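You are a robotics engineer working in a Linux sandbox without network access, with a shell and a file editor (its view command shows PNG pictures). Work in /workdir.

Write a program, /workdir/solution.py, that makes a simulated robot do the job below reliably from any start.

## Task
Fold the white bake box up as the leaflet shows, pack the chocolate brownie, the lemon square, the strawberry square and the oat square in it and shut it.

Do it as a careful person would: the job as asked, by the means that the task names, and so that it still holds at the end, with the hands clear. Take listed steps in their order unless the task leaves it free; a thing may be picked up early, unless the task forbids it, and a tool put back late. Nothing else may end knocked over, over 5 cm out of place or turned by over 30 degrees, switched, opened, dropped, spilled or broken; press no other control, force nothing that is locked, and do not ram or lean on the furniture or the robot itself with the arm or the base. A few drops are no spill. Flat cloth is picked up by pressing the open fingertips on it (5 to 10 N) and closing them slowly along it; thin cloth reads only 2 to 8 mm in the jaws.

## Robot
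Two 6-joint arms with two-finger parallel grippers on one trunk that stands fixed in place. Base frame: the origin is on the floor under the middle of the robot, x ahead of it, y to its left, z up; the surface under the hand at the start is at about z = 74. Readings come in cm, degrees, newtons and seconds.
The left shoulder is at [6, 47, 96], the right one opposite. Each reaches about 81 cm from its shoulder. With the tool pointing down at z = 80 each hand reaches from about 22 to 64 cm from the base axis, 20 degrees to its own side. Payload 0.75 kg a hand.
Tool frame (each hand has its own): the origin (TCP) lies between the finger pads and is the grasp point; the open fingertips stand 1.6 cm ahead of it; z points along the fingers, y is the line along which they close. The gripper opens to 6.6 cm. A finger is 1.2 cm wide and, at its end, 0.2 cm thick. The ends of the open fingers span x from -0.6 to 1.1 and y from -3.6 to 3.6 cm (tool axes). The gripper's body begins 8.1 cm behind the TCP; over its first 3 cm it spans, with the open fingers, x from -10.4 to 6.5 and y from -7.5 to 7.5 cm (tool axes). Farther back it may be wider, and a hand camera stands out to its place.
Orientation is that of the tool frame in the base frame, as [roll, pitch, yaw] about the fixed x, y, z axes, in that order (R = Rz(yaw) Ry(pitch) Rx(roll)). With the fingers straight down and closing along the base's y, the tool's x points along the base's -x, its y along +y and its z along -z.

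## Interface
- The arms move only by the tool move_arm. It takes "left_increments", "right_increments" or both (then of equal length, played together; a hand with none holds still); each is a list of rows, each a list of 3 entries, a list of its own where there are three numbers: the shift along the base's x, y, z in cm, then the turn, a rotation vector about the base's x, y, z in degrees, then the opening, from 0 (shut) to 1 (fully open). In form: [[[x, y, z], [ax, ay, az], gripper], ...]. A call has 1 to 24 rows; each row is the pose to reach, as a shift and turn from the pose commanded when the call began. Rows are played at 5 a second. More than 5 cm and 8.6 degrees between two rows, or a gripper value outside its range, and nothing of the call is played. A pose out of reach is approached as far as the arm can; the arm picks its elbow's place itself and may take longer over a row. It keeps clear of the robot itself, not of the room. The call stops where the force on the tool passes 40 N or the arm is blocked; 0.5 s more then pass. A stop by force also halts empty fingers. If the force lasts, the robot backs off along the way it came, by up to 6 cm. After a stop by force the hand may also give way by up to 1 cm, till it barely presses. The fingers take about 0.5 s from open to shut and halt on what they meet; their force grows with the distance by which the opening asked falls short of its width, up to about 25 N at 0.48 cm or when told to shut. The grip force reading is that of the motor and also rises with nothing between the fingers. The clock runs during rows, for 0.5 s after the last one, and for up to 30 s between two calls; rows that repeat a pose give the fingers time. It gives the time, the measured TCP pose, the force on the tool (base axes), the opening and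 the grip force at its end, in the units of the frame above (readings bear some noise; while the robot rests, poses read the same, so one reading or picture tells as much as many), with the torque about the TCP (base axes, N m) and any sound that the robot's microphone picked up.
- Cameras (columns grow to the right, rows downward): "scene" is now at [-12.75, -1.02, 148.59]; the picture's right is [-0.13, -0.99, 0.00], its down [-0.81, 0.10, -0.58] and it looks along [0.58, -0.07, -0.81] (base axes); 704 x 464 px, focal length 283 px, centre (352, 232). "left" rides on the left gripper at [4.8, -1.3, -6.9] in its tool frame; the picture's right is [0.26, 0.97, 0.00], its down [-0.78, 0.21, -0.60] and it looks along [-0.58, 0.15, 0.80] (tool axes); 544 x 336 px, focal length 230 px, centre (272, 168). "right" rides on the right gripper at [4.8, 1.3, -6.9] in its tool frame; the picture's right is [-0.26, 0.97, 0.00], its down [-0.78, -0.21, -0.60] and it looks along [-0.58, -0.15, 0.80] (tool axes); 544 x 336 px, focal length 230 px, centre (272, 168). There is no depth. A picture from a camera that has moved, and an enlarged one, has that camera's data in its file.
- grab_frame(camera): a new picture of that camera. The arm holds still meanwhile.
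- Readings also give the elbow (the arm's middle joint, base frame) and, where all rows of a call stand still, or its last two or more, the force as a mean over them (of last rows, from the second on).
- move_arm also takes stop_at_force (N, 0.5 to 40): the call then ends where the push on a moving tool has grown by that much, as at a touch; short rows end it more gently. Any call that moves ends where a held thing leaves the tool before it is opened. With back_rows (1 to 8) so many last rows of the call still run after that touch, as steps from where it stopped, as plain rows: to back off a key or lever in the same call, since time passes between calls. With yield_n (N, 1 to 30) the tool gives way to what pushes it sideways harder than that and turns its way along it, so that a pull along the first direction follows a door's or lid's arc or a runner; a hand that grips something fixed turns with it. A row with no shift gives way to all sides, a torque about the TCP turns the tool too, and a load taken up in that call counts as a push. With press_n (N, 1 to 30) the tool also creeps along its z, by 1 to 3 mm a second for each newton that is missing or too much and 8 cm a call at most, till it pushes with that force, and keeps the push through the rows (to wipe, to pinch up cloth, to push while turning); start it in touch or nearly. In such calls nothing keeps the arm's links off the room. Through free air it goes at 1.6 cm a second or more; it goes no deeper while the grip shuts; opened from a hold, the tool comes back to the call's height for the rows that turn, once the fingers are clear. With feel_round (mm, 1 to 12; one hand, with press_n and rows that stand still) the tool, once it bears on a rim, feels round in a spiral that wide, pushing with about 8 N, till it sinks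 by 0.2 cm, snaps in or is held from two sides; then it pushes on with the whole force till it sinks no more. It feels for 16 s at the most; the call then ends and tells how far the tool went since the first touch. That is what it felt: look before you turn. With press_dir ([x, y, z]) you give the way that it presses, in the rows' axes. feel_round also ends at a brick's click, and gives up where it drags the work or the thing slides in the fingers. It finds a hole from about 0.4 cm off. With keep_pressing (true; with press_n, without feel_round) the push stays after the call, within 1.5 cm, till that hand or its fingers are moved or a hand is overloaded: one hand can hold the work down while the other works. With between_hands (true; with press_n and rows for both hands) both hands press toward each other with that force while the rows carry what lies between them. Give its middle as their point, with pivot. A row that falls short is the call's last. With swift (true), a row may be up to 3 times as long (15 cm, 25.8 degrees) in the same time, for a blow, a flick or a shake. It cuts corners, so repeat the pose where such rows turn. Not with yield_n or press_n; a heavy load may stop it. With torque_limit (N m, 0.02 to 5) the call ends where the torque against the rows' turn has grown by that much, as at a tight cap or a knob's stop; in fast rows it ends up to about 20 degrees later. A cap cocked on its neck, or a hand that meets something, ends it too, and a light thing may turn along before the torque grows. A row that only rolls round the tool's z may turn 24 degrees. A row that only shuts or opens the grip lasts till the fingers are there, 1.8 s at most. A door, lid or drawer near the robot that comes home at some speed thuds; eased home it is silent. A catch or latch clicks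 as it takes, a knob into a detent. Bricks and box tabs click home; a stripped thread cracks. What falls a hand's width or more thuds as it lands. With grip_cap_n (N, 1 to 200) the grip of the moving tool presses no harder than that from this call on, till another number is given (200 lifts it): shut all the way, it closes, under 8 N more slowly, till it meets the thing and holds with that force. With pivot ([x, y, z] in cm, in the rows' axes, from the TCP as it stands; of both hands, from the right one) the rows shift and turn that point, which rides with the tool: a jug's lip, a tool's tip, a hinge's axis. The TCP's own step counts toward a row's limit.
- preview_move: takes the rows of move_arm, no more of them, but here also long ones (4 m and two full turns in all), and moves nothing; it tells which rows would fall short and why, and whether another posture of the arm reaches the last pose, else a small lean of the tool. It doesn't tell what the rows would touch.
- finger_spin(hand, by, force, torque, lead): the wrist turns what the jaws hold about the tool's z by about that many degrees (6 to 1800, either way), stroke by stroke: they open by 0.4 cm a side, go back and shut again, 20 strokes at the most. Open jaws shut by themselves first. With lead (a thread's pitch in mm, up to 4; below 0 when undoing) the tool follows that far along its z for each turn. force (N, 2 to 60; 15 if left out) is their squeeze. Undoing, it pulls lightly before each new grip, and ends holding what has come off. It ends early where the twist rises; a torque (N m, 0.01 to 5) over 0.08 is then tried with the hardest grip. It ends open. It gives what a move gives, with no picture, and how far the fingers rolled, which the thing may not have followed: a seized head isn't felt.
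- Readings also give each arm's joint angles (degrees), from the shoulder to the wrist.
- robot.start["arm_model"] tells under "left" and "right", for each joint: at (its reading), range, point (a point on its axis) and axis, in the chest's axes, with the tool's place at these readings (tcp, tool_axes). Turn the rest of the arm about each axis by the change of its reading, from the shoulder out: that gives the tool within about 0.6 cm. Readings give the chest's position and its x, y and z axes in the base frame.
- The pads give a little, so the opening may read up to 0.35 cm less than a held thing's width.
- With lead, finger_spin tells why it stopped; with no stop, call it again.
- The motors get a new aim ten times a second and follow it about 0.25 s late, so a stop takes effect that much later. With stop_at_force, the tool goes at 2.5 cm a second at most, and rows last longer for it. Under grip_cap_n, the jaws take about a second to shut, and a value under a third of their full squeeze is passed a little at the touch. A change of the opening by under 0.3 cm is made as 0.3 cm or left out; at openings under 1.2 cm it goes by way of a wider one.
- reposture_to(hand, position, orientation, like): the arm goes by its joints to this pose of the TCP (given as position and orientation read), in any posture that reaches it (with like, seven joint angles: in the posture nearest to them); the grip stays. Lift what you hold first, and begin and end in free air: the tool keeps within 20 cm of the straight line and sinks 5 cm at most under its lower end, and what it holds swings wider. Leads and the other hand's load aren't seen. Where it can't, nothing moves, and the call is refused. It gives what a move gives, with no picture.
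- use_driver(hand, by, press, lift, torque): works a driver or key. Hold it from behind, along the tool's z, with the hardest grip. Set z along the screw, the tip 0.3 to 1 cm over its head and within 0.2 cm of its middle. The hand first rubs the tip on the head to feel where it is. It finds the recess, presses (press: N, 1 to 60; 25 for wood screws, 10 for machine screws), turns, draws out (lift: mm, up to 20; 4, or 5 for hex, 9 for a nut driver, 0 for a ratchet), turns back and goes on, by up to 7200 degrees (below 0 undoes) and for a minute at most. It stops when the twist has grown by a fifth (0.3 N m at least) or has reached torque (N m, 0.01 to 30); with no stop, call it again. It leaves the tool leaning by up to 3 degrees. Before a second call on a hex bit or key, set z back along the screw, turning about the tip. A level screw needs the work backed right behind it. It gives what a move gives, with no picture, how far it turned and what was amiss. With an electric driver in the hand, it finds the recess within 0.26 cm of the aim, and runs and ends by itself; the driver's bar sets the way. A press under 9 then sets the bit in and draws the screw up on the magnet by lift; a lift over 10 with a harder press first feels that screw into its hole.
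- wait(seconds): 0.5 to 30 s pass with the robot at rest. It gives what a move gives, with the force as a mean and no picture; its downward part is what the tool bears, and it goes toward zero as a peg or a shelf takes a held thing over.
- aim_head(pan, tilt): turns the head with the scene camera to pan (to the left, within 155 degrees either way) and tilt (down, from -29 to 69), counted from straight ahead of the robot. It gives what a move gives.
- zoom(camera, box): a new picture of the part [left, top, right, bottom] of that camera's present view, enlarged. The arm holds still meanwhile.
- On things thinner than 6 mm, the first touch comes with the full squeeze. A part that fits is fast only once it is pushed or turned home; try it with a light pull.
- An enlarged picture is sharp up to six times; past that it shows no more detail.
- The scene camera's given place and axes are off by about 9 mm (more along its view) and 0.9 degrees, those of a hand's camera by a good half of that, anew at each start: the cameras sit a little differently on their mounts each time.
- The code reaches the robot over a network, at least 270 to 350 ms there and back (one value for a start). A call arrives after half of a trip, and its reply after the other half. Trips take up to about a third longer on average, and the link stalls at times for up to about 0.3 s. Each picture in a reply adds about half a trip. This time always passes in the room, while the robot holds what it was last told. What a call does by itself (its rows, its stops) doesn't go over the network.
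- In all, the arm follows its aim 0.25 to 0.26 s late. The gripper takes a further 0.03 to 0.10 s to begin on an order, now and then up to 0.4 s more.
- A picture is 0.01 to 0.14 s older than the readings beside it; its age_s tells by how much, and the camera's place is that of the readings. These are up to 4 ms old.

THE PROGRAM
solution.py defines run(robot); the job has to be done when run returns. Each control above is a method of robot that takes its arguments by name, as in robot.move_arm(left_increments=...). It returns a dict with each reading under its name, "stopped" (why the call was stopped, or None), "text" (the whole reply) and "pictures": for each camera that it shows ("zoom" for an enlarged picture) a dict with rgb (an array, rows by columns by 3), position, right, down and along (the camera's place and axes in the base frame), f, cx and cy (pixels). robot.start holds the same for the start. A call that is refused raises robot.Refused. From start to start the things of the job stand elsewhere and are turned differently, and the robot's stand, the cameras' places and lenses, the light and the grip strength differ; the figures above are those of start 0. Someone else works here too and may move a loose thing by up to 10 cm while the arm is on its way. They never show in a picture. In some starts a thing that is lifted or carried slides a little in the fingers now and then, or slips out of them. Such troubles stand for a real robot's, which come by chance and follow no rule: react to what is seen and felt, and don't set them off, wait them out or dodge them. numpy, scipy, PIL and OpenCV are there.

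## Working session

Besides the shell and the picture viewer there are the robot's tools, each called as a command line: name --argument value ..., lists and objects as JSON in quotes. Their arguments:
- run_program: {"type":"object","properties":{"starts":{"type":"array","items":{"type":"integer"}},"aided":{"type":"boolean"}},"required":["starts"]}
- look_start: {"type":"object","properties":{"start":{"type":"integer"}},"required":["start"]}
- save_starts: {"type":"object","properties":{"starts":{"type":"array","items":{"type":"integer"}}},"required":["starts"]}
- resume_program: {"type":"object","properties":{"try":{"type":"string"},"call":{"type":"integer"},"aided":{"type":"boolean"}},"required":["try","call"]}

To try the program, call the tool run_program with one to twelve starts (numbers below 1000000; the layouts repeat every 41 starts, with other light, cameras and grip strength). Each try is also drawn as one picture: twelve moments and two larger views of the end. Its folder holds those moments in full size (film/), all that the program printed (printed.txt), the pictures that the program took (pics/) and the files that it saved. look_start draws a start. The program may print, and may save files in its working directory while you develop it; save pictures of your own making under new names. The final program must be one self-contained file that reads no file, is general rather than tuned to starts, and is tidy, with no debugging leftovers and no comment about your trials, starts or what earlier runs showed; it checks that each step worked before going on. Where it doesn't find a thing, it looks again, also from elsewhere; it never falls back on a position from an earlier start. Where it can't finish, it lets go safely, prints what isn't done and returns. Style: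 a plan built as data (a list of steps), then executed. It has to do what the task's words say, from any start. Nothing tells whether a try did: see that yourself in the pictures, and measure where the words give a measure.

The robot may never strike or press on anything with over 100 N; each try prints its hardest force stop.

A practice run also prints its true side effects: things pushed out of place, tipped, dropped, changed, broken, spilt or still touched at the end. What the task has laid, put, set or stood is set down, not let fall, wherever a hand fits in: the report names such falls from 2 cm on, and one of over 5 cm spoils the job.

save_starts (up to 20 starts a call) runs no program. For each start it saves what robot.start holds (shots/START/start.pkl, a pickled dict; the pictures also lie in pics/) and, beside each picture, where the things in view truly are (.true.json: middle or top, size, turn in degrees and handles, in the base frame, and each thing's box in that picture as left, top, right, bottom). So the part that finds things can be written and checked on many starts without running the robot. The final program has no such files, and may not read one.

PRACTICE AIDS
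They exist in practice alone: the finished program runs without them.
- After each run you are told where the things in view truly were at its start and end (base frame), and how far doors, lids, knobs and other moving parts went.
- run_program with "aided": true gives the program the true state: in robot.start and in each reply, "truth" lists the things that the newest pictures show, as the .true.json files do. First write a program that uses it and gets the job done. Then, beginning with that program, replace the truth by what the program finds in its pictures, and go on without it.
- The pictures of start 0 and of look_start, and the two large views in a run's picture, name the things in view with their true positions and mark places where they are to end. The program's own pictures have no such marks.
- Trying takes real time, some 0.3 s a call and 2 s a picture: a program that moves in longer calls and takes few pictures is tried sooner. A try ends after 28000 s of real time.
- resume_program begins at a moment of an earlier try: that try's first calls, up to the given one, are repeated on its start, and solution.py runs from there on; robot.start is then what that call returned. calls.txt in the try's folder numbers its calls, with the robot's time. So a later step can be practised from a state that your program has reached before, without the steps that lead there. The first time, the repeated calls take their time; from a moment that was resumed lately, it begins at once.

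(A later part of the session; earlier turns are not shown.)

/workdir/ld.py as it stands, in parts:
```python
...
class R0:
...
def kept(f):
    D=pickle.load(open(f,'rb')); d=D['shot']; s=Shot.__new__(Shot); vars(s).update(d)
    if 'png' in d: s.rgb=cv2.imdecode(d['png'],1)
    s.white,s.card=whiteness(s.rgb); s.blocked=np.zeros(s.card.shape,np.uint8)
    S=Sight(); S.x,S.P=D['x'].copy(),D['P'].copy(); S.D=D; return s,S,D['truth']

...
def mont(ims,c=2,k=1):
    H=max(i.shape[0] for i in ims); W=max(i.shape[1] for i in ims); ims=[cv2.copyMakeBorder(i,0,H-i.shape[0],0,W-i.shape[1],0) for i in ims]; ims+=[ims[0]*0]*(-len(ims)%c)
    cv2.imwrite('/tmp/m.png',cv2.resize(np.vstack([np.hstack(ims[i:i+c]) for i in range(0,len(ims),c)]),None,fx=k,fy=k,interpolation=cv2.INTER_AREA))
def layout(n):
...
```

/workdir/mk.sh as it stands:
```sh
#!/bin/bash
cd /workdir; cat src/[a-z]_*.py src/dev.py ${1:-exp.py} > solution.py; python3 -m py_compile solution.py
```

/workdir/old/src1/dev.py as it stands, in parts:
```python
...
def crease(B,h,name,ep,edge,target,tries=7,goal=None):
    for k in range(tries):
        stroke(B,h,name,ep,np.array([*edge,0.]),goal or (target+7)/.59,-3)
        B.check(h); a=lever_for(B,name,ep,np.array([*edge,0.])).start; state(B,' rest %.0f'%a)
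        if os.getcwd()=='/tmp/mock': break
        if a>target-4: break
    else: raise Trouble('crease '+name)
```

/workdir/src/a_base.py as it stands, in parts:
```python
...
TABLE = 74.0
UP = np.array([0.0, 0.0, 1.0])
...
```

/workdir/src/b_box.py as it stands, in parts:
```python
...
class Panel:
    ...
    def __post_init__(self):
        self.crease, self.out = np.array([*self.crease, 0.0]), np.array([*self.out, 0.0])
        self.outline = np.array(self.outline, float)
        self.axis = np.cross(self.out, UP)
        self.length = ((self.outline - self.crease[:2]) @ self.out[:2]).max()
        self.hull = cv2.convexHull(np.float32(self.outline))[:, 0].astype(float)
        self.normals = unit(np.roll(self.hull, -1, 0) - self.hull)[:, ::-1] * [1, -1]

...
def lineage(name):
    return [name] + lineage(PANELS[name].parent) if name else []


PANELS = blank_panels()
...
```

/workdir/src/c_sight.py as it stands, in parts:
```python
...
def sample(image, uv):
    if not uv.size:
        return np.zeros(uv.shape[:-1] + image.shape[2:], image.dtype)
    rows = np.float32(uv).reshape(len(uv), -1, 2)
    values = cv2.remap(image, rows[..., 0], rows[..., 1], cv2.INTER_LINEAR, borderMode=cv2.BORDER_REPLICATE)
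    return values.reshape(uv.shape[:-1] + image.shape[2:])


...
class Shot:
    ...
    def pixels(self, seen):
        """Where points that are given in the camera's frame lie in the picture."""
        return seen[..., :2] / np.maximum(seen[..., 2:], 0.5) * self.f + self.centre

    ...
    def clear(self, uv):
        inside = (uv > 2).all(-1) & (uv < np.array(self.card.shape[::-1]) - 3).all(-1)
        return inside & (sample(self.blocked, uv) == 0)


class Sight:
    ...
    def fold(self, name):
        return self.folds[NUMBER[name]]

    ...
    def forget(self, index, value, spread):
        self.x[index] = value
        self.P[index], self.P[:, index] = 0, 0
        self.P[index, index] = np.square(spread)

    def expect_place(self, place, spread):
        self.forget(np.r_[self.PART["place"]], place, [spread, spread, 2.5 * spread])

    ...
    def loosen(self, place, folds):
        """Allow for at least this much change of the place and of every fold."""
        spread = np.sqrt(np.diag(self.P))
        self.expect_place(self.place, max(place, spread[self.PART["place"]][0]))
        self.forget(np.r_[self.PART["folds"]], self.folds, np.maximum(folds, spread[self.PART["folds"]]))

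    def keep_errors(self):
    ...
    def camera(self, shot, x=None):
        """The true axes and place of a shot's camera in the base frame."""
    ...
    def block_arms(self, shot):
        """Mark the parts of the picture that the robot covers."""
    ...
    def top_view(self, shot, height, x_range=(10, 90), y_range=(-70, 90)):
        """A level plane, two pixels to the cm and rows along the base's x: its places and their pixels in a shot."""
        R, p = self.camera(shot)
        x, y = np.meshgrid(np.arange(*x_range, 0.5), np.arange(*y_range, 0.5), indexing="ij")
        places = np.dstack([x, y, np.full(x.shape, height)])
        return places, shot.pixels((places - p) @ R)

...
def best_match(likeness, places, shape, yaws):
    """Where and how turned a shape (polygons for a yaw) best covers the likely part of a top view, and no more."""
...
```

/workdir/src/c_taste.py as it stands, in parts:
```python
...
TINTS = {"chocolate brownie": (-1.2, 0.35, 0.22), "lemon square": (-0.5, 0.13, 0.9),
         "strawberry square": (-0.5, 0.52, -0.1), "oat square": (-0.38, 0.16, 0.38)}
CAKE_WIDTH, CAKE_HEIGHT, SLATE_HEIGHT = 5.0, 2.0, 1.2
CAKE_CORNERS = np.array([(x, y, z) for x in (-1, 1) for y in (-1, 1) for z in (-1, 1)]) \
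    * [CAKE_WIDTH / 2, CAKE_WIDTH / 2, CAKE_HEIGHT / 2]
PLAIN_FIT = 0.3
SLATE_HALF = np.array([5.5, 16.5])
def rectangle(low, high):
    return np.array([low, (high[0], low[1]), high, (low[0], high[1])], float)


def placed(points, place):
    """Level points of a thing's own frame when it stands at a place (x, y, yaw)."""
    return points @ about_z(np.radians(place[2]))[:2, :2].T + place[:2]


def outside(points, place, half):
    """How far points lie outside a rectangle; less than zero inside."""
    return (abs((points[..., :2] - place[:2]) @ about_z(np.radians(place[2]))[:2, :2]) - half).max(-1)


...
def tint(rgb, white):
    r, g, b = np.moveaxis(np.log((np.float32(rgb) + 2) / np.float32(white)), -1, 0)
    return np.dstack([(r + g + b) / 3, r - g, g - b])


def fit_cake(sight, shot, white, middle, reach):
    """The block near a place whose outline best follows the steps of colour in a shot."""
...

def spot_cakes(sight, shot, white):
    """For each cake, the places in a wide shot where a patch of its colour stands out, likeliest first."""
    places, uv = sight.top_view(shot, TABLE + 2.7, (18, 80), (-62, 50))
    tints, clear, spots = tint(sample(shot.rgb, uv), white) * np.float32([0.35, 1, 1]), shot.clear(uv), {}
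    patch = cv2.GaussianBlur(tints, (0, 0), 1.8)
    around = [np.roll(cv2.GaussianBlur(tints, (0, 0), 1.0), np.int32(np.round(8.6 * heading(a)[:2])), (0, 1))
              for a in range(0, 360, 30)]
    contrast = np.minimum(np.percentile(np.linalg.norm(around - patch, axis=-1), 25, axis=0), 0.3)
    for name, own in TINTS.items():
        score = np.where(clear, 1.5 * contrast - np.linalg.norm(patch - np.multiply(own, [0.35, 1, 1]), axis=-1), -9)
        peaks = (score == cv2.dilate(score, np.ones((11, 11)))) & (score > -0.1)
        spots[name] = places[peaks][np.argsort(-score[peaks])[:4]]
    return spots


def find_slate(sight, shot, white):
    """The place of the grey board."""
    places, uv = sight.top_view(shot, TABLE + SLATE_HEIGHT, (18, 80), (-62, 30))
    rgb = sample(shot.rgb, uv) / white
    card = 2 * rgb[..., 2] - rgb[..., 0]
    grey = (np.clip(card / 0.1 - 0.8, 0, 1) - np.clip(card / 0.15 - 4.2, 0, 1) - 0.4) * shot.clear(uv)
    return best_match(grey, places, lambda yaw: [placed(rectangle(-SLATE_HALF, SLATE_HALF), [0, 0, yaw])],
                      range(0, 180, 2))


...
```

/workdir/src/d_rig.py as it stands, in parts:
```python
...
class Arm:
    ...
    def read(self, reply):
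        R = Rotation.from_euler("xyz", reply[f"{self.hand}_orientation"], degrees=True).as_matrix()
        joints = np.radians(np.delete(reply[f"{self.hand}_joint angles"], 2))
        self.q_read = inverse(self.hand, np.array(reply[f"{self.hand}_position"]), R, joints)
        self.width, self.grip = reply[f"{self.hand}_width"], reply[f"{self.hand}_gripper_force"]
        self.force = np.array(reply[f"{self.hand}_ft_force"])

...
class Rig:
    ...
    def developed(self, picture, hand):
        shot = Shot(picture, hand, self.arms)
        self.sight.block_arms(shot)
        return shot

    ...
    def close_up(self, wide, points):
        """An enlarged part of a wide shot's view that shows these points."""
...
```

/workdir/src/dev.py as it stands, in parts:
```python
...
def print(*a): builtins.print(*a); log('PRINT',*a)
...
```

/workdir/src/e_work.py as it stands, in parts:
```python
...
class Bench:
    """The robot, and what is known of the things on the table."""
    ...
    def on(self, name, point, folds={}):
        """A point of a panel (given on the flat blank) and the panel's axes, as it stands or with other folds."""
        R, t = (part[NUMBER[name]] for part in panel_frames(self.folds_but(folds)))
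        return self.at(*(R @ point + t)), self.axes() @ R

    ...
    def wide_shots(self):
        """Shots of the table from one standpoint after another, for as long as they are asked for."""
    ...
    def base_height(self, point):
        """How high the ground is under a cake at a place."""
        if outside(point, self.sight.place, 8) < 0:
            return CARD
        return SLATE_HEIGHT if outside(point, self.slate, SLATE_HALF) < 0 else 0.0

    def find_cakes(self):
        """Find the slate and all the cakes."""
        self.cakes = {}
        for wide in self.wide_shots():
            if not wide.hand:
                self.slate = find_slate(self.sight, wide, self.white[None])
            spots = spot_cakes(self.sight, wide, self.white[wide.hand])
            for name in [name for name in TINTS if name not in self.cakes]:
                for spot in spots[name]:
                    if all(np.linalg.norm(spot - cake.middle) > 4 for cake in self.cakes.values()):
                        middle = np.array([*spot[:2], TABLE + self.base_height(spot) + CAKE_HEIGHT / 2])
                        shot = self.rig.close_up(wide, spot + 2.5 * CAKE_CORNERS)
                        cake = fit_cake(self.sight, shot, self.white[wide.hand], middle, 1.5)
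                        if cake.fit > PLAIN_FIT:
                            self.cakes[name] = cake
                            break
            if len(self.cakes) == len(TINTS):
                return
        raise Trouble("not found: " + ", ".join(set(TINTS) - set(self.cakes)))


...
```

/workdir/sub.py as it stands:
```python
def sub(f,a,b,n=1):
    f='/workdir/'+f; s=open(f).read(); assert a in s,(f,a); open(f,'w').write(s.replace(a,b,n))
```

```bash
cd /workdir && d(){ awk -v a=$2 -v b=$3 '$1>=a&&$1<=b&&$1!="#"' runs/$1/detail.txt | cut -c1-150 | grep -E "$4"; echo; }; d 087_start4 621 738 "roll|bear|press|withd"; grep -n "" runs/087_start4/calls.txt | sed -n '633,636p' | cut -c1-400
```

```text
625 bear_down L -0.2,1.1,0.4 e -0.2,0.1,-0.0 w6.60 g0 F-1,1,17 box 0.3,0.0,0.1 
629 roll_front R 2.8,-8.8,12.6 e 4.0,3.5,10.9 w6.60 g0 F-4,-4,0 box 0.3,0.0,0.1 
633 roll_front R -2.7,0.0,16.4 e 0.0,0.0,0.0 w6.60 g0 F-6,-7,-1 box 0.3,0.0,0.1 
634 withdraw L -0.2,1.1,0.4 e 0.0,0.0,0.0 w6.60 g0 F-3,2,19 box 0.3,0.0,0.1 
635 withdraw R -1.7,-3.0,23.1 e 0.8,-0.3,0.6 w6.60 g0 F4,6,0 box 0.3,0.0,0.1 
649 bear_down L -0.3,1.2,0.4 e -0.3,0.2,-0.0 w6.60 g0 F-0,0,16 box 0.3,0.0,0.3 
653 roll_front R -1.1,-12.6,1.4 e -0.1,0.0,-0.3 w6.60 g0 F-3,-5,2 box 0.3,0.0,0.3 
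657 roll_front R -1.0,-9.0,3.8 e 0.0,-0.2,-0.4 w6.60 g0 F-4,-6,1 box 0.3,0.0,0.3 fw=88 ls=81 rfe=89 rs=83 lfe=89
658 roll_front R -0.7,-9.9,3.2 e 0.3,-1.0,-0.4 w4.96 g13 F0,-2,1 box 0.3,0.1,0.3 fw=70 wt=-3 rfe=86 iw=104 lfe=85
659 roll_front R -0.5,-9.4,2.8 e 0.4,-0.5,0.0 w4.96 g13 F-9,-16,10 box 0.4,0.1,0.3 fw=76 wt=-4 rfe=87 iw=108 lfe=88
660 roll_front R -0.5,-9.3,2.6 e 0.4,-0.2,0.4 w4.80 g12 F-9,-14,11 box 0.4,0.1,0.3 fw=77 wt=-2 ls=84 rfe=88 iw=111 rs=84 lfe=90
661 roll_front R -0.5,-9.2,2.4 e 0.4,0.1,0.6 w4.52 g14 F-7,-10,9 box 0.4,0.1,0.3 fw=78 wt=0 ls=87 iw=116 rs=86 lfe=89
662 roll_front R -0.6,-9.2,2.3 e 0.3,0.4,0.7 w4.32 g14 F-3,-5,6 box 0.4,0.1,0.3 fw=80 wt=1 ls=88 rfe=89 iw=120 rs=88
663 roll_front R -0.7,-9.1,2.4 e 0.2,0.7,0.7 w4.04 g14 F-2,-3,6 box 0.4,0.1,0.3 fw=81 wt=2 ls=90 iw=123 rs=90
664 roll_front R -0.8,-9.2,2.4 e 0.2,0.8,0.7 w4.00 g13 F-0,-1,4 box 0.4,0.1,0.3 fw=82 wt=1 iw=124
665 roll_front R -1.0,-9.6,2.4 e -0.0,0.6,0.7 w3.92 g30 F6,17,-0 box 0.2,-0.3,0.3 wt=-3 iw=128
666 press_tabs_home R -1.1,-9.8,2.4 e -0.1,0.4,0.1 w3.88 g30 F3,10,-0 box 0.1,-0.5,0.3 iw=129
667 withdraw L -0.1,2.3,7.2 e 0.1,0.0,-0.1 w6.60 g0 F2,-3,-2 box 0.8,-1.2,0.3 z74.2 t1 fw=83 iw=130 bw=-1
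669 press_tabs_home L 5.9,-8.2,6.4 e -0.1,0.0,0.1 w0.00 g0 F1,-1,2 box 0.8,-1.2,0.3 z74.5 t2 
670 press_tabs_home L 5.9,-8.0,5.0 e -0.1,0.2,-0.3 w0.00 g0 F0,-1,1 box 0.8,-1.3,0.3 z74.5 t2 wt=-2
671 press_tabs_home R -0.6,-10.7,2.4 e 0.4,-0.5,0.2 w3.92 g6 F-2,-3,3 box 0.8,-1.3,0.3 z74.4 t1 wt=0 iw=127
672 press_tabs_home L 5.9,-7.8,4.4 e -0.1,0.4,-0.8 w0.00 g0 F0,0,2 box 0.8,-1.3,0.3 z74.3 t1 
673 press_tabs_home R -0.6,-10.6,2.2 e 0.4,-0.4,0.2 w3.88 g6 F-4,-4,6 box 0.8,-1.3,0.3 wt=1 bw=0
674 press_tabs_home L 5.9,-7.7,4.1 e -0.1,0.5,-1.1 w0.00 g0 F2,0,8 box 0.8,-1.3,0.3 wt=2
675 press_tabs_home R -0.7,-10.6,1.3 e 0.3,-0.5,-0.5 w3.64 g5 F-4,-5,5 box 0.8,-1.4,0.3 wt=3 iw=126
676 press_tabs_home L 5.9,-7.7,4.0 e -0.1,0.5,-1.1 w0.00 g0 F-0,1,13 box 0.8,-1.4,0.3 fw=85 wt=4 iw=127
677 press_tabs_home R -0.7,-10.6,1.2 e 0.3,-0.5,-0.4 w3.60 g4 F2,3,4 box 0.8,-1.4,0.3 
678 press_tabs_home L 5.9,-7.7,4.0 e -0.1,0.5,-1.1 w0.00 g0 F-2,-0,18 box 0.8,-1.4,1.3 
679 press_tabs_home R -0.7,-10.5,1.1 e 0.3,-0.5,-0.3 w3.52 g5 F1,1,5 box 0.8,-1.4,1.3 iw=128
680 press_tabs_home L 5.9,-7.7,4.0 e -0.1,0.5,-1.1 w0.00 g0 F-2,1,22 box 0.8,-1.4,1.3 fw=86
681 press_tabs_home R -0.7,-10.5,1.0 e 0.3,-0.5,-0.3 w3.52 g3 F1,2,4 box 0.8,-1.4,1.3 iw=129
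682 press_tabs_home L 5.9,-7.7,4.0 e -0.1,0.5,-1.2 w0.00 g0 F-0,-0,27 box 0.8,-1.4,1.3 iw=130
683 press_tabs_home R -0.7,-10.5,0.8 e 0.3,-0.5,-0.2 w3.40 g4 F2,2,4 box 0.8,-1.5,1.3 fw=87 iw=131
684 press_tabs_home L 5.9,-7.7,4.0 e -0.1,0.5,-1.2 w0.00 g0 F0,-1,29 box 0.8,-1.5,1.3 iw=132
685 press_tabs_home R -0.7,-10.5,0.6 e 0.3,-0.6,-0.5 w3.32 g4 F-9,-14,4 box 0.8,-1.5,1.3 fw=88 ls=89 rs=89
686 press_tabs_home L 9.2,-4.2,11.5 e 0.1,-0.0,-0.1 w0.00 g0 F-1,-0,-2 box 0.8,-1.3,0.3 
687 press_tabs_home R -0.6,-13.4,7.8 e 0.4,-0.4,-0.3 w6.60 g0 F4,7,-1 box -0.3,1.9,2.3 fw=49 wt=2 ls=82 rfe=84 iw=89 rs=85 lfe=84
705 bear_down L -0.2,1.3,0.4 e -0.2,0.2,-0.0 w6.60 g0 F-0,2,17 box 0.3,0.1,-0.1 
709 roll_front R -1.0,-12.4,1.8 e -0.1,0.1,-0.1 w6.60 g0 F-3,-2,1 box 0.3,0.1,-0.1 
710 roll_front R -0.8,-9.0,3.9 e 0.2,-0.2,-0.3 w6.60 g0 F-4,-7,2 box 0.3,0.1,-0.1 fw=88 rfe=89 rs=84 lfe=89
711 roll_front R -0.6,-9.1,3.7 e 0.3,-0.4,-0.0 w4.56 g1 F4,4,-2 box 0.3,0.1,-0.1 fw=86 ls=81 iw=93 rs=83
712 roll_front R -0.6,-8.9,3.0 e 0.4,-0.2,0.0 w4.28 g1 F-4,-6,2 box 0.3,0.1,-0.1 fw=90 rfe=90 iw=104 lfe=90
713 roll_front R -0.5,-8.8,2.8 e 0.5,-0.1,0.4 w3.88 g2 F-4,-10,7 box 0.3,0.1,-0.1 wt=5 ls=82 iw=110
714 roll_front R -0.5,-8.8,2.7 e 0.5,0.0,0.7 w3.28 g14 F-6,-10,10 box 0.3,0.1,-0.1 wt=10 ls=83 iw=116
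715 roll_front R -0.5,-8.8,2.8 e 0.5,0.2,0.9 w2.88 g14 F-6,-10,10 box 0.3,0.1,-0.1 wt=15 ls=84 iw=119 rs=84
716 roll_front R -0.5,-8.8,2.8 e 0.5,0.3,0.9 w2.48 g13 F-5,-8,8 box 0.3,0.1,-0.1 wt=22 ls=85 iw=121 rs=85
717 roll_front R -0.5,-8.7,2.8 e 0.5,0.3,1.0 w2.00 g12 F-5,-9,10 box 0.3,0.1,-0.1 wt=27 ls=86 iw=125 rs=86
718 roll_front R -0.5,-8.7,2.8 e 0.5,-0.0,1.0 w0.88 g33 F2,4,3 box 0.3,0.1,-0.1 fw=91 wt=52 ls=87 iw=124 rs=87
719 press_tabs_home R -0.7,-8.9,2.8 e 0.3,-0.2,-0.0 w0.80 g33 F0,3,-5 box 0.2,-0.1,-0.1 wt=57 ls=88 iw=122 rs=88
720 withdraw L -0.1,2.2,7.3 e 0.0,-0.1,-0.0 w6.60 g0 F2,-2,-2 box 0.0,-0.3,-0.1 z74.3 t1 fw=90 wt=59 iw=121 bw=-1
722 press_tabs_home L 5.9,-8.2,6.3 e -0.1,0.0,-0.0 w0.00 g0 F1,-0,2 box 0.1,-0.2,0.9 z74.5 t1 
723 press_tabs_home L 6.1,-8.2,5.5 e 0.1,0.0,0.2 w0.00 g0 F2,-1,8 box 0.1,-0.3,0.9 z74.5 t2 
724 press_tabs_home R -0.7,-9.2,2.8 e 0.3,-0.5,0.2 w0.88 g7 F-0,-1,4 box 0.1,-0.3,0.9 z74.3 t1 bw=-1
725 press_tabs_home L 6.0,-8.2,5.4 e 0.0,-0.0,0.2 w0.00 g0 F-2,2,11 box 0.1,-0.3,0.9 z74.3 t1 wt=60 iw=119
726 press_tabs_home R -0.6,-9.1,2.6 e 0.4,-0.4,0.3 w0.88 g7 F1,1,8 box 0.1,-0.3,-0.1 wt=61
727 press_tabs_home L 6.1,-8.1,5.4 e 0.1,0.1,0.2 w0.00 g0 F1,0,19 box 0.2,-0.3,-0.1 wt=62 iw=118 bw=0
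728 press_tabs_home R -0.6,-9.2,2.6 e 0.4,-0.5,0.4 w0.88 g8 F-3,-3,8 box 0.2,-0.3,-0.1 wt=64 iw=116
729 press_tabs_home L 6.1,-8.1,5.3 e 0.1,0.1,0.1 w0.00 g0 F-3,4,21 box 0.2,-0.3,-0.1 wt=67 iw=113
730 press_tabs_home R -0.6,-9.2,2.4 e 0.4,-0.4,0.4 w0.92 g8 F-1,-3,10 box 0.2,-0.3,-0.1 wt=79 ls=89 iw=101 rs=89
731 press_tabs_home L 6.1,-8.1,5.1 e 0.1,0.1,-0.0 w0.00 g0 F0,1,26 box 0.2,-0.3,-0.1 wt=81 iw=99
732 press_tabs_home R -0.7,-9.3,1.7 e 0.3,-0.3,-0.3 w1.60 g0 F-2,-4,-0 box 0.2,-0.3,-0.1 wt=82 iw=98
733 press_tabs_home L 9.1,-4.2,11.4 e -0.1,-0.0,-0.2 w0.00 g0 F-0,0,-4 box 0.2,-0.3,-0.1 wt=81
734 press_tabs_home R -0.7,-13.3,8.8 e 0.3,-0.3,-0.2 w6.60 g0 F5,7,-2 box 0.2,-0.3,-0.1 

633:633 1647.5 s move_arm
634:634 1648.6 s move_arm
635:635 1650.8 s move_arm
636:636 1652.6 s move_arm
```

```bash
cd /workdir && d(){ awk -v a=$2 -v b=$3 '$1>=a&&$1<=b&&$1!="#"' runs/$1/detail.txt | cut -c1-150 | grep -E "$4"; echo; }; d 087_start4 1074 1127 "."; ls runs/087_start4 runs/087_start4/keep | tail -40 | tr '\n' ' '; ls runs/087_start4/pics | wc -l
```

```text
1075 withdraw R 0.2,-11.2,11.2 e 0.2,-0.3,-0.2 w6.60 g0 F2,3,-3 box 0.3,0.1,-0.0 rfe=90 bw=32 lfe=90
1077 travel R -9.0,-62.1,26.9 e -0.3,-0.3,-0.1 w6.60 g0 F3,-1,1 box 0.3,0.1,-0.0 
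1079 travel R 20.8,-18.9,8.6 e -0.4,0.1,-0.3 w6.60 g0 F0,0,2 box 0.3,0.1,-0.0 
1081 take_cake R 21.3,-19.5,4.1 e -0.2,-0.2,-0.2 w6.60 g0 F-5,-2,1 box 0.3,0.1,-0.0 
1082 home_in R 21.5,-19.3,4.3 e -0.0,0.1,-0.0 w6.60 g0 F-5,-3,1 box 0.3,0.1,-0.0 
1083 take_cake R 21.4,-19.3,1.7 e -0.1,0.0,-0.3 w6.60 g0 F-4,-2,2 box 0.3,0.1,-0.0 
1084 home_in R 21.3,-19.3,1.7 e -0.1,-0.0,-0.3 w6.60 g0 F-1,-1,-2 box 0.3,0.1,-0.0 
1085 home_in R 21.6,-19.4,2.0 e 0.1,-0.1,0.0 w6.60 g0 F-1,-0,-2 box 0.3,0.1,-0.0 
1086 take_cake R 21.7,-19.3,2.3 e 0.3,-0.0,0.3 w5.60 g0 F0,0,-2 box 0.3,0.1,-0.0 
1087 take_cake R 21.8,-19.3,2.4 e 0.3,-0.0,0.5 w4.32 g4 F3,2,-0 box 0.3,0.1,-0.0 
1088 take_cake R 21.6,-19.6,2.7 e 0.1,-0.3,-0.2 w4.32 g4 F6,2,-3 box 0.3,0.1,-0.0 
1090 travel R 3.6,3.4,6.5 e 0.1,0.1,-0.2 w4.32 g4 F-2,-6,0 box -1.1,1.2,1.0 lid=44
1091 lay_cake R 3.5,3.2,3.3 e -0.0,-0.1,-0.3 w4.32 g4 F-0,-1,1 box -1.1,1.2,1.0 
1092 home_in R 3.6,3.2,3.3 e 0.1,-0.1,-0.2 w4.32 g4 F1,0,-2 box -1.1,1.2,1.0 
1093 home_in R 3.5,3.3,3.4 e -0.0,-0.0,-0.2 w4.32 g4 F3,8,-2 box -1.1,1.2,1.0 
1094 lay_cake R 3.8,3.5,1.6 e 0.2,0.2,0.3 w4.32 g4 F-2,-7,4 box -1.1,1.3,1.0 
1095 home_in R 3.8,3.5,1.6 e 0.2,0.2,0.3 w4.32 g5 F3,7,2 box -1.1,1.3,1.0 
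1096 home_in R 3.5,3.2,1.4 e 0.0,-0.1,0.1 w4.32 g4 F4,10,-0 box -1.2,1.2,1.0 
1097 lay_cake R 3.4,3.2,1.3 e -0.1,-0.1,0.1 w5.52 g0 F1,2,-0 box -1.2,1.2,1.0 
1098 lay_cake R 3.7,-7.1,8.0 e 0.2,-0.1,-0.1 w5.52 g0 F2,6,-2 box -1.2,1.2,1.0 
1100 travel R -8.7,-62.0,26.9 e -0.0,-0.2,-0.1 w6.60 g0 F2,-2,1 box -1.2,1.2,1.0 
1109 travel L 5.5,1.9,7.9 e -0.1,-0.1,-0.1 w6.60 g0 F-1,-0,1 box 0.3,0.1,-0.1 
1111 take_cake L 5.4,2.0,3.3 e 0.0,0.0,-0.1 w6.60 g0 F1,-1,2 box 0.3,0.1,-0.1 
1112 take_cake L 5.4,2.1,0.9 e -0.0,0.1,-0.1 w6.60 g0 F-1,3,1 box 0.3,0.1,-0.1 
1113 take_cake L 5.4,2.0,0.8 e -0.0,-0.0,-0.2 w5.80 g0 F-2,4,2 box 0.3,0.1,-0.1 
1114 take_cake L 5.4,1.7,0.9 e 0.1,-0.3,-0.1 w4.28 g5 F-1,1,2 box 0.3,0.1,-0.1 
1115 take_cake L 5.4,2.1,1.6 e -0.0,0.1,-0.4 w4.24 g5 F2,-3,-3 box 0.3,0.1,-0.1 
1117 travel L -3.5,3.3,6.4 e -0.1,-0.0,-0.2 w4.24 g4 F-4,4,1 box 0.3,0.1,-0.1 
1118 lay_cake L -3.5,3.4,3.2 e -0.1,0.1,-0.3 w4.24 g4 F-0,1,1 box 0.3,0.1,-0.1 
1119 home_in L -3.5,3.4,3.2 e -0.1,0.1,-0.3 w4.24 g4 F1,-1,-2 box 0.3,0.1,-0.1 
1120 home_in L -3.5,3.3,3.4 e -0.1,-0.0,-0.1 w4.24 g5 F0,1,-3 box 0.3,0.1,-0.1 
1121 lay_cake L -3.6,3.2,1.2 e -0.2,-0.1,-0.1 w4.32 g5 F-2,3,4 box 0.3,-0.0,-0.1 bw=31
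1122 home_in L -3.4,3.2,1.2 e 0.0,-0.1,-0.0 w4.32 g4 F2,-4,-2 box 0.3,-0.0,-0.1 
1123 lay_cake L -3.5,3.3,1.2 e -0.0,-0.0,-0.0 w5.52 g0 F1,-2,-1 box 0.3,-0.0,-0.1 
1124 lay_cake L -3.5,-6.9,7.8 e -0.0,0.1,-0.2 w5.52 g0 F-4,8,-0 box 0.3,-0.0,-0.1 
1126 travel L -4.0,53.1,27.1 e 0.1,0.1,0.1 w6.60 g0 F3,2,1 box 0.3,-0.0,-0.1 

0812_see.pkl 0829_see.pkl 0845_see.pkl 0860_see.pkl 0875_see.pkl 0883_see.pkl 0891_see.pkl 0909_see.pkl 0926_see.pkl 0943_see.pkl 0953_see.pkl 0963_see.pkl 0971_see.pkl 0981_see.pkl 0996_see.pkl 1004_see.pkl 1017_see.pkl 1031_see.pkl 1040_see.pkl 1049_see.pkl 1063_see.pkl 1071_see.pkl 1074_see.pkl 1101_see.pkl 1107_cakes.pkl 1127_see.pkl 1133_cakes.pkl 1150_see.pkl 1156_cakes.pkl 1167_see.pkl 1173_cakes.pkl 1179_see.pkl 1185_cakes.pkl 1203_see.pkl 1209_cakes.pkl 1226_see.pkl 1232_cakes.pkl 1242_see.pkl 1252_see.pkl 1260_see.pkl 510
```

```bash
cd /workdir && ls runs/087_start0/keep | head -30 | tr '\n' ' '; ls runs/087_start3/keep | grep cakes; cat > /tmp/v1.py <<'E'
import sys; sys.path.insert(0,'/workdir')
from ld import *
ims=[]
for f in ['087_start0/keep/0070_cakes','087_start3/keep/0072_cakes','087_start4/keep/1232_cakes']:
    s,S,T=kept('/workdir/runs/'+f+'.pkl'); S.block_arms(s); w=S.D['white'][None]
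    sp=spot_cakes(S,s,w)
    for k in sp: print(f[:10],k,np.round(sp[k][:,:2]).tolist(),T[k]['centre'] if k in T else None)
    im=s.rgb[...,::-1].copy(); im[s.blocked>0]//=2; ims.append(im)
mont(ims,2)
E
python3 /tmp/v1.py
```

```text
0009_see.pkl 0013_left.pkl 0015_left.pkl 0017_left.pkl 0020_left.pkl 0022_left.pkl 0024_left.pkl 0026_left.pkl 0028_left.pkl 0030_left.pkl 0032_left.pkl 0039_right.pkl 0041_right.pkl 0043_right.pkl 0045_right.pkl 0047_right.pkl 0049_right.pkl 0051_right.pkl 0053_right.pkl 0055_right.pkl 0057_right.pkl 0063_see.pkl 0069_cakes.pkl 0070_see.pkl 0077_see.pkl 0084_see.pkl 0098_see.pkl 0116_see.pkl 0131_see.pkl 0138_see.pkl 0071_cakes.pklTraceback (most recent call last):
  File "/tmp/v1.py", line 5, in <module>
    s,S,T=kept('/workdir/runs/'+f+'.pkl'); S.block_arms(s); w=S.D['white'][None]
          ~~~~^^^^^^^^^^^^^^^^^^^^^^^^^^^
  File "/workdir/ld.py", line 18, in kept
    D=pickle.load(open(f,'rb')); d=D['shot']; s=Shot.__new__(Shot); vars(s).update(d)
                  ~~~~^^^^^^^^
FileNotFoundError: [Errno 2] No such file or directory: '/workdir/runs/087_start0/keep/0070_cakes.pkl'
```

View /tmp/m.png

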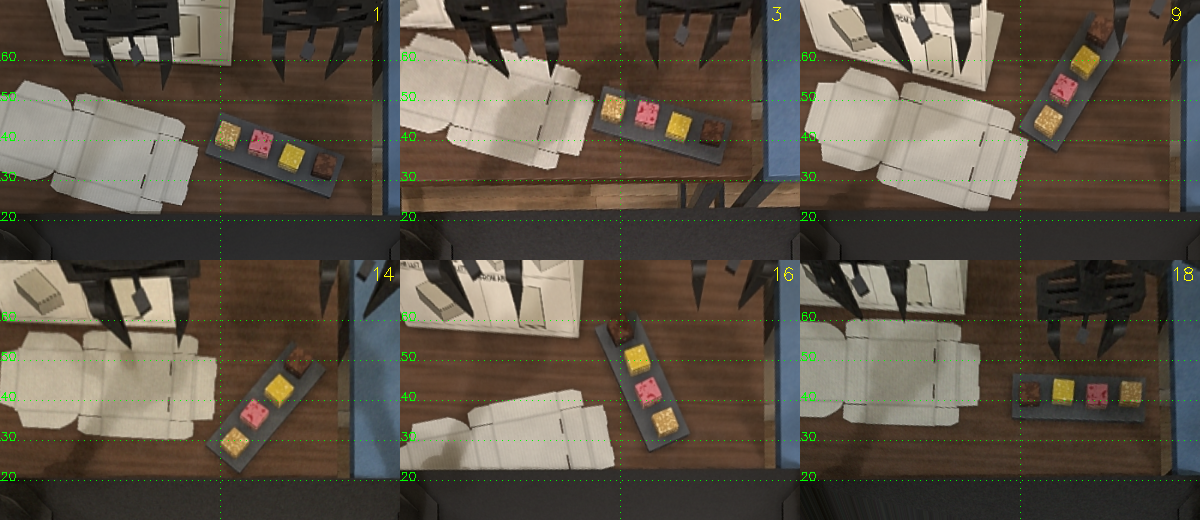

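```bash
cd /workdir && sed -i 's/0070_cakes/0069_cakes/; s/0072_cakes/0071_cakes/' /tmp/v1.py && python3 /tmp/v1.py
```

```text
087_start0 chocolate brownie [[60.0, 49.0], [54.0, -19.0], [47.0, 50.0], [34.0, 50.0]] [55.3, -19.5, 76.2]
087_start0 lemon square [[48.0, -16.0], [32.0, -11.0]] [47.4, -17.2, 76.2]
087_start0 strawberry square [[38.0, -13.0], [42.0, -14.0], [54.0, -19.0], [33.0, 48.0]] [40.1, -13.4, 76.2]
087_start0 oat square [[33.0, -10.0], [30.0, -11.0], [46.0, -14.0], [48.0, -20.0]] [32.2, -11.1, 76.2]
087_start3 chocolate brownie [[39.0, -22.0], [62.0, 38.0], [64.0, 42.0], [64.0, 50.0]] [39.0, -22.4, 76.2]
087_start3 lemon square [[42.0, -14.0], [46.0, 2.0]] [40.5, -14.3, 76.2]
087_start3 strawberry square [[43.0, -8.0], [39.0, -22.0], [62.0, 38.0], [64.0, 42.0]] [43.6, -6.6, 76.2]
087_start3 oat square [[46.0, 2.0], [38.0, -13.0], [44.0, -15.0], [65.0, 43.0]] [45.2, 1.4, 76.2]
087_start4 chocolate brownie [[24.0, 8.0], [78.0, 8.0], [58.0, 50.0], [54.0, -44.0]] [27.0, 8.3, 75.3]
087_start4 lemon square [[31.0, 8.0], [26.0, 2.0]] [33.4, 8.5, 75.3]
087_start4 strawberry square [[32.0, 2.0], [26.0, 9.0], [58.0, 49.0], [44.0, -47.0]] [33.7, 2.3, 75.3]
087_start4 oat square [[26.0, 1.0], [34.0, 6.0], [30.0, 10.0], [59.0, 50.0]] [27.5, 2.0, 75.3]
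```

View /tmp/m.png

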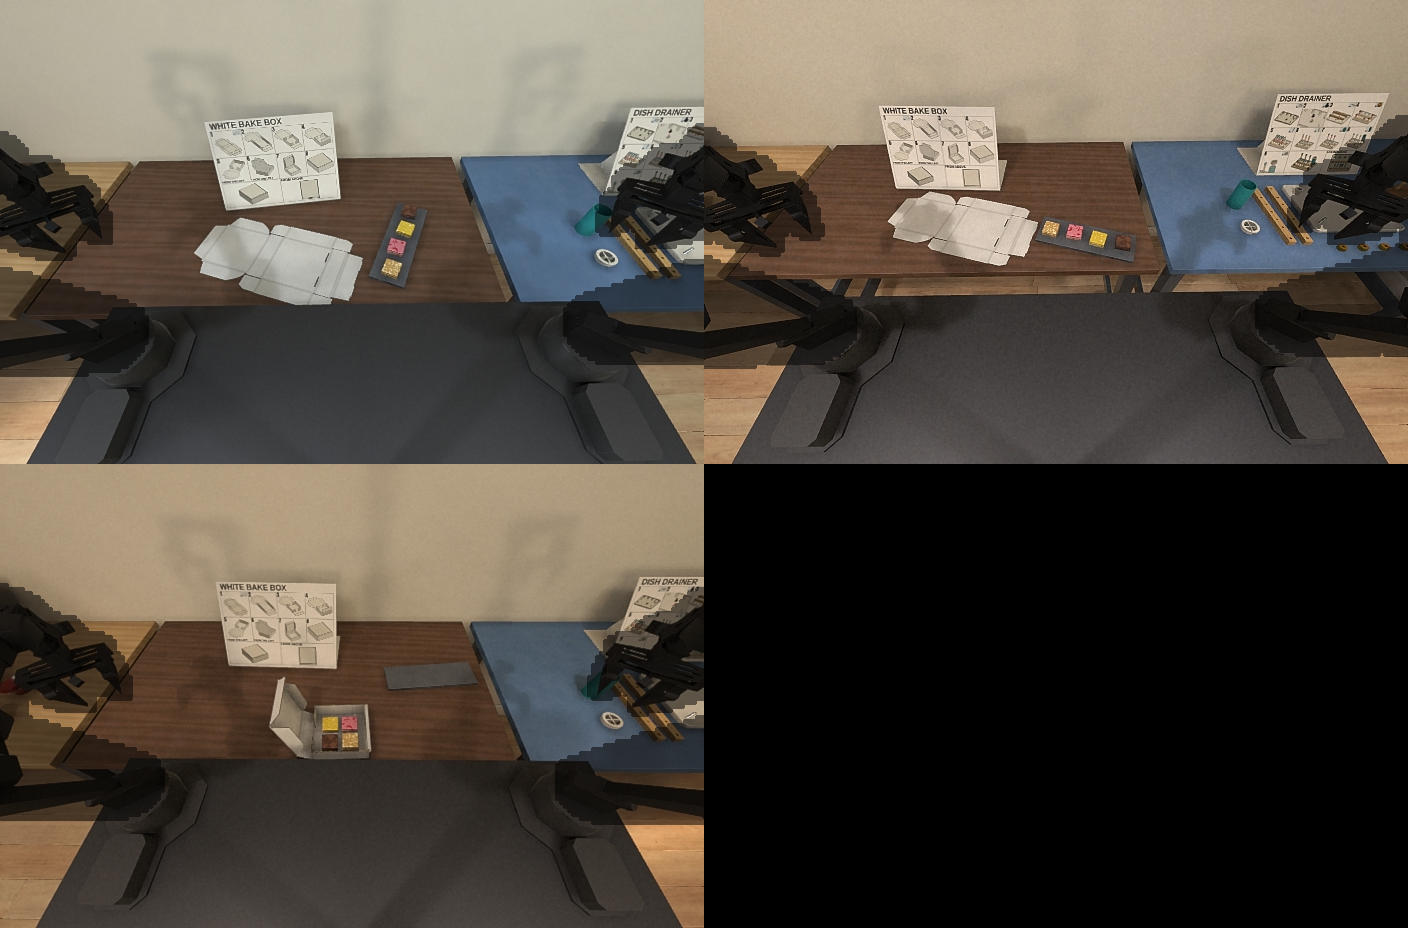

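```bash
cd /workdir && python3 - <<'E'
from sub import sub
# --- box model
sub('src/b_box.py','''        self.length = ((self.outline - self.crease[:2]) @ self.out[:2]).max()
''','''        self.length = max(step for step in np.arange(0, 17, 0.05) if cv2.pointPolygonTest(
            np.float32(self.outline), tuple((self.crease + step * self.out)[:2]), True) > -0.01)
''')
sub('src/b_box.py','''    return [name] + lineage(PANELS[name].parent) if name else []''','''    """The creases that a panel hangs on."""
    return [name] + lineage(PANELS[name].parent) if PANELS[name].parent else []''')
# --- sight
sub('src/c_sight.py','''        """Allow for at least this much change of the place and of every fold."""
        spread = np.sqrt(np.diag(self.P))
        self.expect_place(self.place, max(place, spread[self.PART["place"]][0]))
        self.forget(np.r_[self.PART["folds"]], self.folds, np.maximum(folds, spread[self.PART["folds"]]))
''','''        """Allow for at least this much change of the place and of every crease that is bent."""
        spread, least = np.sqrt(np.diag(self.P)), folds * (abs(self.folds) > 4)
        self.expect_place(self.place, max(place, spread[self.PART["place"]][0]))
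        self.forget(np.r_[self.PART["folds"]], self.folds, np.maximum(least, spread[self.PART["folds"]]))
''')
# --- cakes
sub('src/c_taste.py','PLAIN_FIT = 0.3','PLAIN_FIT = 0.42')
sub('src/c_taste.py','''def spot_cakes(''','''def kind_of(sight, shot, white, cake):
    """Which of the cakes has the colour of a block's top."""
    R, p = sight.camera(shot)
    top = cake.middle + UP * CAKE_HEIGHT / 2 + [(x, y, 0) for x in np.linspace(-1.5, 1.5, 9) for y in np.linspace(-1.5, 1.5, 9)]
    seen = np.median(tint(sample(shot.rgb, shot.pixels((top[None] - p) @ R)), white)[0], 0)
    return min(TINTS, key=lambda name: np.linalg.norm((seen - TINTS[name]) * TINT_WEIGHTS))


def spot_cakes(''')
sub('src/c_taste.py','CAKE_WIDTH, CAKE_HEIGHT, SLATE_HEIGHT =','TINT_WEIGHTS = np.float32([0.35, 1, 1])\nCAKE_WIDTH, CAKE_HEIGHT, SLATE_HEIGHT =')
sub('src/c_taste.py','white) * np.float32([0.35, 1, 1]), shot','white) * TINT_WEIGHTS, shot')
sub('src/c_taste.py','patch - np.multiply(own, [0.35, 1, 1])','patch - own * TINT_WEIGHTS')
sub('src/c_taste.py','''def find_slate(sight, shot, white):
    """The place of the grey board."""
    places, uv = sight.top_view(shot, TABLE + SLATE_HEIGHT, (18, 80), (-62, 30))
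    rgb = sample(shot.rgb, uv) / white
    card = 2 * rgb[..., 2] - rgb[..., 0]
    grey = (np.clip(card / 0.1 - 0.8, 0, 1) - np.clip(card / 0.15 - 4.2, 0, 1) - 0.4) * shot.clear(uv)
    return best_match(grey, places, lambda yaw: [placed(rectangle(-SLATE_HALF, SLATE_HALF), [0, 0, yaw])],
                      range(0, 180, 2))
''','''def find_slate(sight, shot, white, near_edge):
    """The place of the grey board. Bright colour counts for it, as that is a cake on it."""
    places, uv = sight.top_view(shot, TABLE + SLATE_HEIGHT, (max(near_edge, 23), 80), (-62, 30))
    rgb = sample(shot.rgb, uv) / white
    card = 2 * rgb[..., 2] - rgb[..., 0]
    grey = np.clip(card / 0.1 - 0.8, 0, 1) - np.clip(card / 0.15 - 4.2, 0, 1)
    likeness = (np.maximum(grey, (rgb[..., 0] > 0.7) & (card < 0.4)) - 0.4) * shot.clear(uv)
    return best_match(likeness, places, lambda yaw: [placed(rectangle(-SLATE_HALF, SLATE_HALF), [0, 0, yaw])],
                      range(0, 180, 2))
''')
sub('src/e_work.py','''        """Find the slate and all the cakes."""
        self.cakes = {}
        for wide in self.wide_shots():
            if not wide.hand:
                self.slate = find_slate(self.sight, wide, self.white[None])
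            spots = spot_cakes(self.sight, wide, self.white[wide.hand])
            for name in [name for name in TINTS if name not in self.cakes]:
                for spot in spots[name]:
                    if all(np.linalg.norm(spot - cake.middle) > 4 for cake in self.cakes.values()):
                        middle = np.array([*spot[:2], TABLE + self.base_height(spot) + CAKE_HEIGHT / 2])
                        shot = self.rig.close_up(wide, spot + 2.5 * CAKE_CORNERS)
                        cake = fit_cake(self.sight, shot, self.white[wide.hand], middle, 1.5)
                        if cake.fit > PLAIN_FIT:
                            self.cakes[name] = cake
                            break
            if len(self.cakes) == len(TINTS):
''','''        """Find the slate and all the cakes, each first where it is thought to be."""
        thought, self.cakes = {name: [cake.middle] for name, cake in self.cakes.items()}, {}
        for wide in self.wide_shots():
            white = self.white[wide.hand]
            if not wide.hand:
                self.slate = find_slate(self.sight, wide, white, self.near_edge)
            spots = spot_cakes(self.sight, wide, white)
            for name in [name for name in TINTS if name not in self.cakes]:
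                for spot in [*thought.get(name, []), *spots[name]]:
                    middle = np.array([*spot[:2], TABLE + self.base_height(spot) + CAKE_HEIGHT / 2])
                    shot = self.rig.close_up(wide, middle + 3 * CAKE_CORNERS)
                    cake = fit_cake(self.sight, shot, white, middle, 3.0)
                    centred = abs(cake.middle - middle).max() < 3.0
                    if centred and cake.fit > PLAIN_FIT and kind_of(self.sight, shot, white, cake) == name:
                        self.cakes[name] = cake
                        break
            if len(self.cakes) == len(TINTS):
''')
E
./mk.sh; cat > /tmp/v2.py <<'E'
import sys; sys.path.insert(0,'/workdir')
from ld import *
import time
print({k:round(p.length,2) for k,p in PANELS.items()})
def test(tag,S,s,w,T,edge):
    sl=find_slate(S,s,w,edge); t=T.get('slate board'); o='%s slate %s'%(tag,np.round([*(sl[:2]-t['centre'][:2]),(sl[2]-t['yaw']+90)%180-90]) if t else sl)
    sp=spot_cakes(S,s,w)
    for k in TINTS:
        o+=' | '+k[0]
        for q in sp[k]:
            z=T[k]['centre'][2] if k in T else 76.2; m=np.array([*q[:2],z]); c=fit_cake(S,s,w,m,3.0); ok=kind_of(S,s,w,c)==k; e=np.linalg.norm((c.middle-T[k]['centre'])[:2]) if k in T else -1
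            if ok and (c.fit>.3 or e<2): o+=' %.2f'%c.fit+('' if 0<=e<2 else '!%.0f'%e)
    print(o)
for f in ['087_start0/keep/0069_cakes','087_start3/keep/0071_cakes','087_start4/keep/1232_cakes','087_start4/keep/1173_cakes']:
    s,S,T=kept('/workdir/runs/'+f+'.pkl'); S.block_arms(s); L=layout(int(f[9])); T={**L,**T}; test(f[4:10],S,s,S.D['white'][None],T,30.5 if f[9]=='3' else 17)
for n in range(20):
    B=Bench(R0(n)); s=B.rig.developed(B.rig.robot.start['pictures']['scene'],None); test(str(n),B.sight,s,s.white,layout(n),30.5 if n==3 else 17)
E
time python3 /tmp/v2.py
```

```text
{'floor': np.float64(8.65), 'front wall': np.float64(4.9), 'wall top': np.float64(0.7), 'inner wall': np.float64(4.65), 'back wall': np.float64(5.0), 'lid': np.float64(16.3), 'lid flap': np.float64(4.1), 'left side': np.float64(4.85), 'left front ear': np.float64(5.85), 'left back ear': np.float64(5.7), 'left lid wing': np.float64(4.05), 'right side': np.float64(4.85), 'right front ear': np.float64(5.85), 'right back ear': np.float64(5.7), 'right lid wing': np.float64(4.05)}
start0 slate [-1.  0.  0.] | c 0.16 | l 0.32 | s 0.25 0.25 | o 0.35 0.35
start3 slate [-0.  0. -2.] | c 0.19 | l 0.34 | s 0.21 | o 0.30
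start4 slate [-1.  0. -1.] | c 0.29 | l 0.29 | s 0.18 | o 0.27
start4 slate [-1.  0. -1.] | c 0.27 | l 0.31 | s 0.23 | o 0.20
0 slate [-6.  1.  2.] | c 0.14 | l 0.32 | s 0.23 | o 0.32
1 slate [ 1.  5. -1.] | c 0.20 | l 0.41 | s 0.23 0.23 | o 0.35
2 slate [-3.  1. -3.] | c | l 0.38!2 | s | o 0.38!2
3 slate [  9. -20. -74.] | c 0.20 | l 0.33 | s 0.16 | o 0.26
4 slate [-1. -1. -1.] | c 0.23 | l 0.22 | s 0.22 | o 0.15
5 slate [-0.  1.  1.] | c 0.17 | l 0.37 | s 0.20 | o 0.24
6 slate [ 2. -2. -3.] | c | l 0.35!4 | s | o 0.30!4
7 slate [ 6. -9. -1.] | c 0.23 0.32!69 0.32!69 | l 0.42!2 | s 0.35 | o 0.32
8 slate [-0.  1.  0.] | c 0.14 | l 0.39 | s 0.21 | o 0.31
9 slate [-0.  2.  0.] | c 0.23 | l 0.34 | s 0.25 | o 0.38
10 slate [-1.  0.  0.] | c 0.20 | l 0.38 | s 0.27 | o 0.43
11 slate [ 0. -2.  0.] | c | l | s | o
12 slate [-10. -21. -16.] | c 0.17 | l 0.33 | s 0.10 | o 0.17
13 slate [ 0. -0. -1.] | c 0.21 | l 0.41 | s 0.23 | o 0.25
14 slate [-2. -2.  0.] | c | l 0.40!2 | s | o 0.38!2
15 slate [-4.  0.  1.] | c 0.16 | l 0.32 | s 0.17 | o 0.28
16 slate [ 0.  2. -2.] | c | l 0.40!2 | s 0.30 | o 0.43
17 slate [-0. -8.  0.] | c 0.19 | l 0.28 | s 0.25 | o 0.29
18 slate [-2. -4.  2.] | c | l 0.36!3 | s | o 0.38!3
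19 slate [-2.  1. -1.] | c 0.23 | l 0.35 | s 0.22 | o 0.22
real	0m25.651s
user	0m24.512s
sys	0m0.943s
```

```bash
cd /workdir && python3 - <<'E'
from sub import sub
sub('src/c_taste.py','''def find_slate(sight, shot, white, near_edge):
    """The place of the grey board. Bright colour counts for it, as that is a cake on it."""''','''def find_slate(sight, shot, white, near_edge, spots):
    """The place of the grey board; spots with a cake count for it."""''')
sub('src/c_taste.py','''    grey = np.clip(card / 0.1 - 0.8, 0, 1) - np.clip(card / 0.15 - 4.2, 0, 1)
    likeness = (np.maximum(grey, (rgb[..., 0] > 0.7) & (card < 0.4)) - 0.4) * shot.clear(uv)
''','''    likeness = (np.clip(card / 0.1 - 0.8, 0, 1) - np.clip(card / 0.15 - 4.2, 0, 1) - 0.4) * shot.clear(uv)
    for spot in spots:
        likeness[np.linalg.norm((places - spot)[..., :2], axis=2) < 2.5] = 2.5
''')
sub('src/e_work.py','''            if not wide.hand:
                self.slate = find_slate(self.sight, wide, white, self.near_edge)
            spots = spot_cakes(self.sight, wide, white)
''','''            spots = spot_cakes(self.sight, wide, white)
            if not wide.hand:
                loose = [spot for own in spots.values() for spot in own[:1] if outside(spot, self.sight.place, 10) > 0]
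                self.slate = find_slate(self.sight, wide, white, self.near_edge, loose)
''')
E
./mk.sh; sed -i 's/sl=find_slate(S,s,w,edge)/sl=find_slate(S,s,w,edge,[q for o in spot_cakes(S,s,w).values() for q in o[:1] if outside(q,S.place,10)>0])/; s/^    for k in TINTS:/    for k in []:/' /tmp/v2.py; python3 /tmp/v2.py | tail -24 | tr '\n' ';'
cat > /tmp/v3.py <<'E'
import sys; sys.path.insert(0,'/workdir')
from ld import *
import glob
print(sorted(os.listdir('/workdir/runs/087_start4/pics'))[-30:]); print(open(sorted(glob.glob('/workdir/runs/087_start4/pics/*zoom*.json'))[-5]).read()[:600])
E
python3 /tmp/v3.py
```

```text
start0 slate [-1.  0.  0.];start3 slate [-0.  0. -2.];start4 slate [-1.  0. -1.];start4 slate [-1.  0. -1.];0 slate [-3.  0.  2.];1 slate [-1. -0. -1.];2 slate [-3.  1. -3.];3 slate [1. 0. 0.];4 slate [-1. -1. -1.];5 slate [-0.  1.  1.];6 slate [ 1. -2. -1.];7 slate [ 1. -2. -1.];8 slate [-0.  1.  2.];9 slate [-0.  2.  0.];10 slate [-1.  0.  0.];11 slate [ 0. -2.  0.];12 slate [-1.  0.  2.];13 slate [ 0. -0. -1.];14 slate [-2. -2.  0.];15 slate [-3.  0.  1.];16 slate [ 0.  2. -2.];17 slate [ 0. -1.  0.];18 slate [-2.  3.  0.];19 slate [-2.  2. -3.];['897_zoom.json', '897_zoom.png', '911_zoom.json', '911_zoom.png', '914_zoom.json', '914_zoom.png', '926_zoom.json', '926_zoom.png', '929_zoom.json', '929_zoom.png', '941_zoom.json', '941_zoom.png', '944_zoom.json', '944_zoom.png', '950_zoom.json', '950_zoom.png', '953_zoom.json', '953_zoom.png', '958_zoom.json', '958_zoom.png', '961_zoom.json', '961_zoom.png', '976_zoom.json', '976_zoom.png', '979_zoom.json', '979_zoom.png', '993_zoom.json', '993_zoom.png', '997_zoom.json', '997_zoom.png']
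{"position": [-12.39, 0.01, 148.95], "right": [0.0012, -1.0, 0.0], "down": [-0.7875, -0.001, -0.6163], "along": [0.6163, 0.0008, -0.7875], "f": 1289.8, "cx": 732.8, "cy": 182.2, "age_s": 0.03}
```

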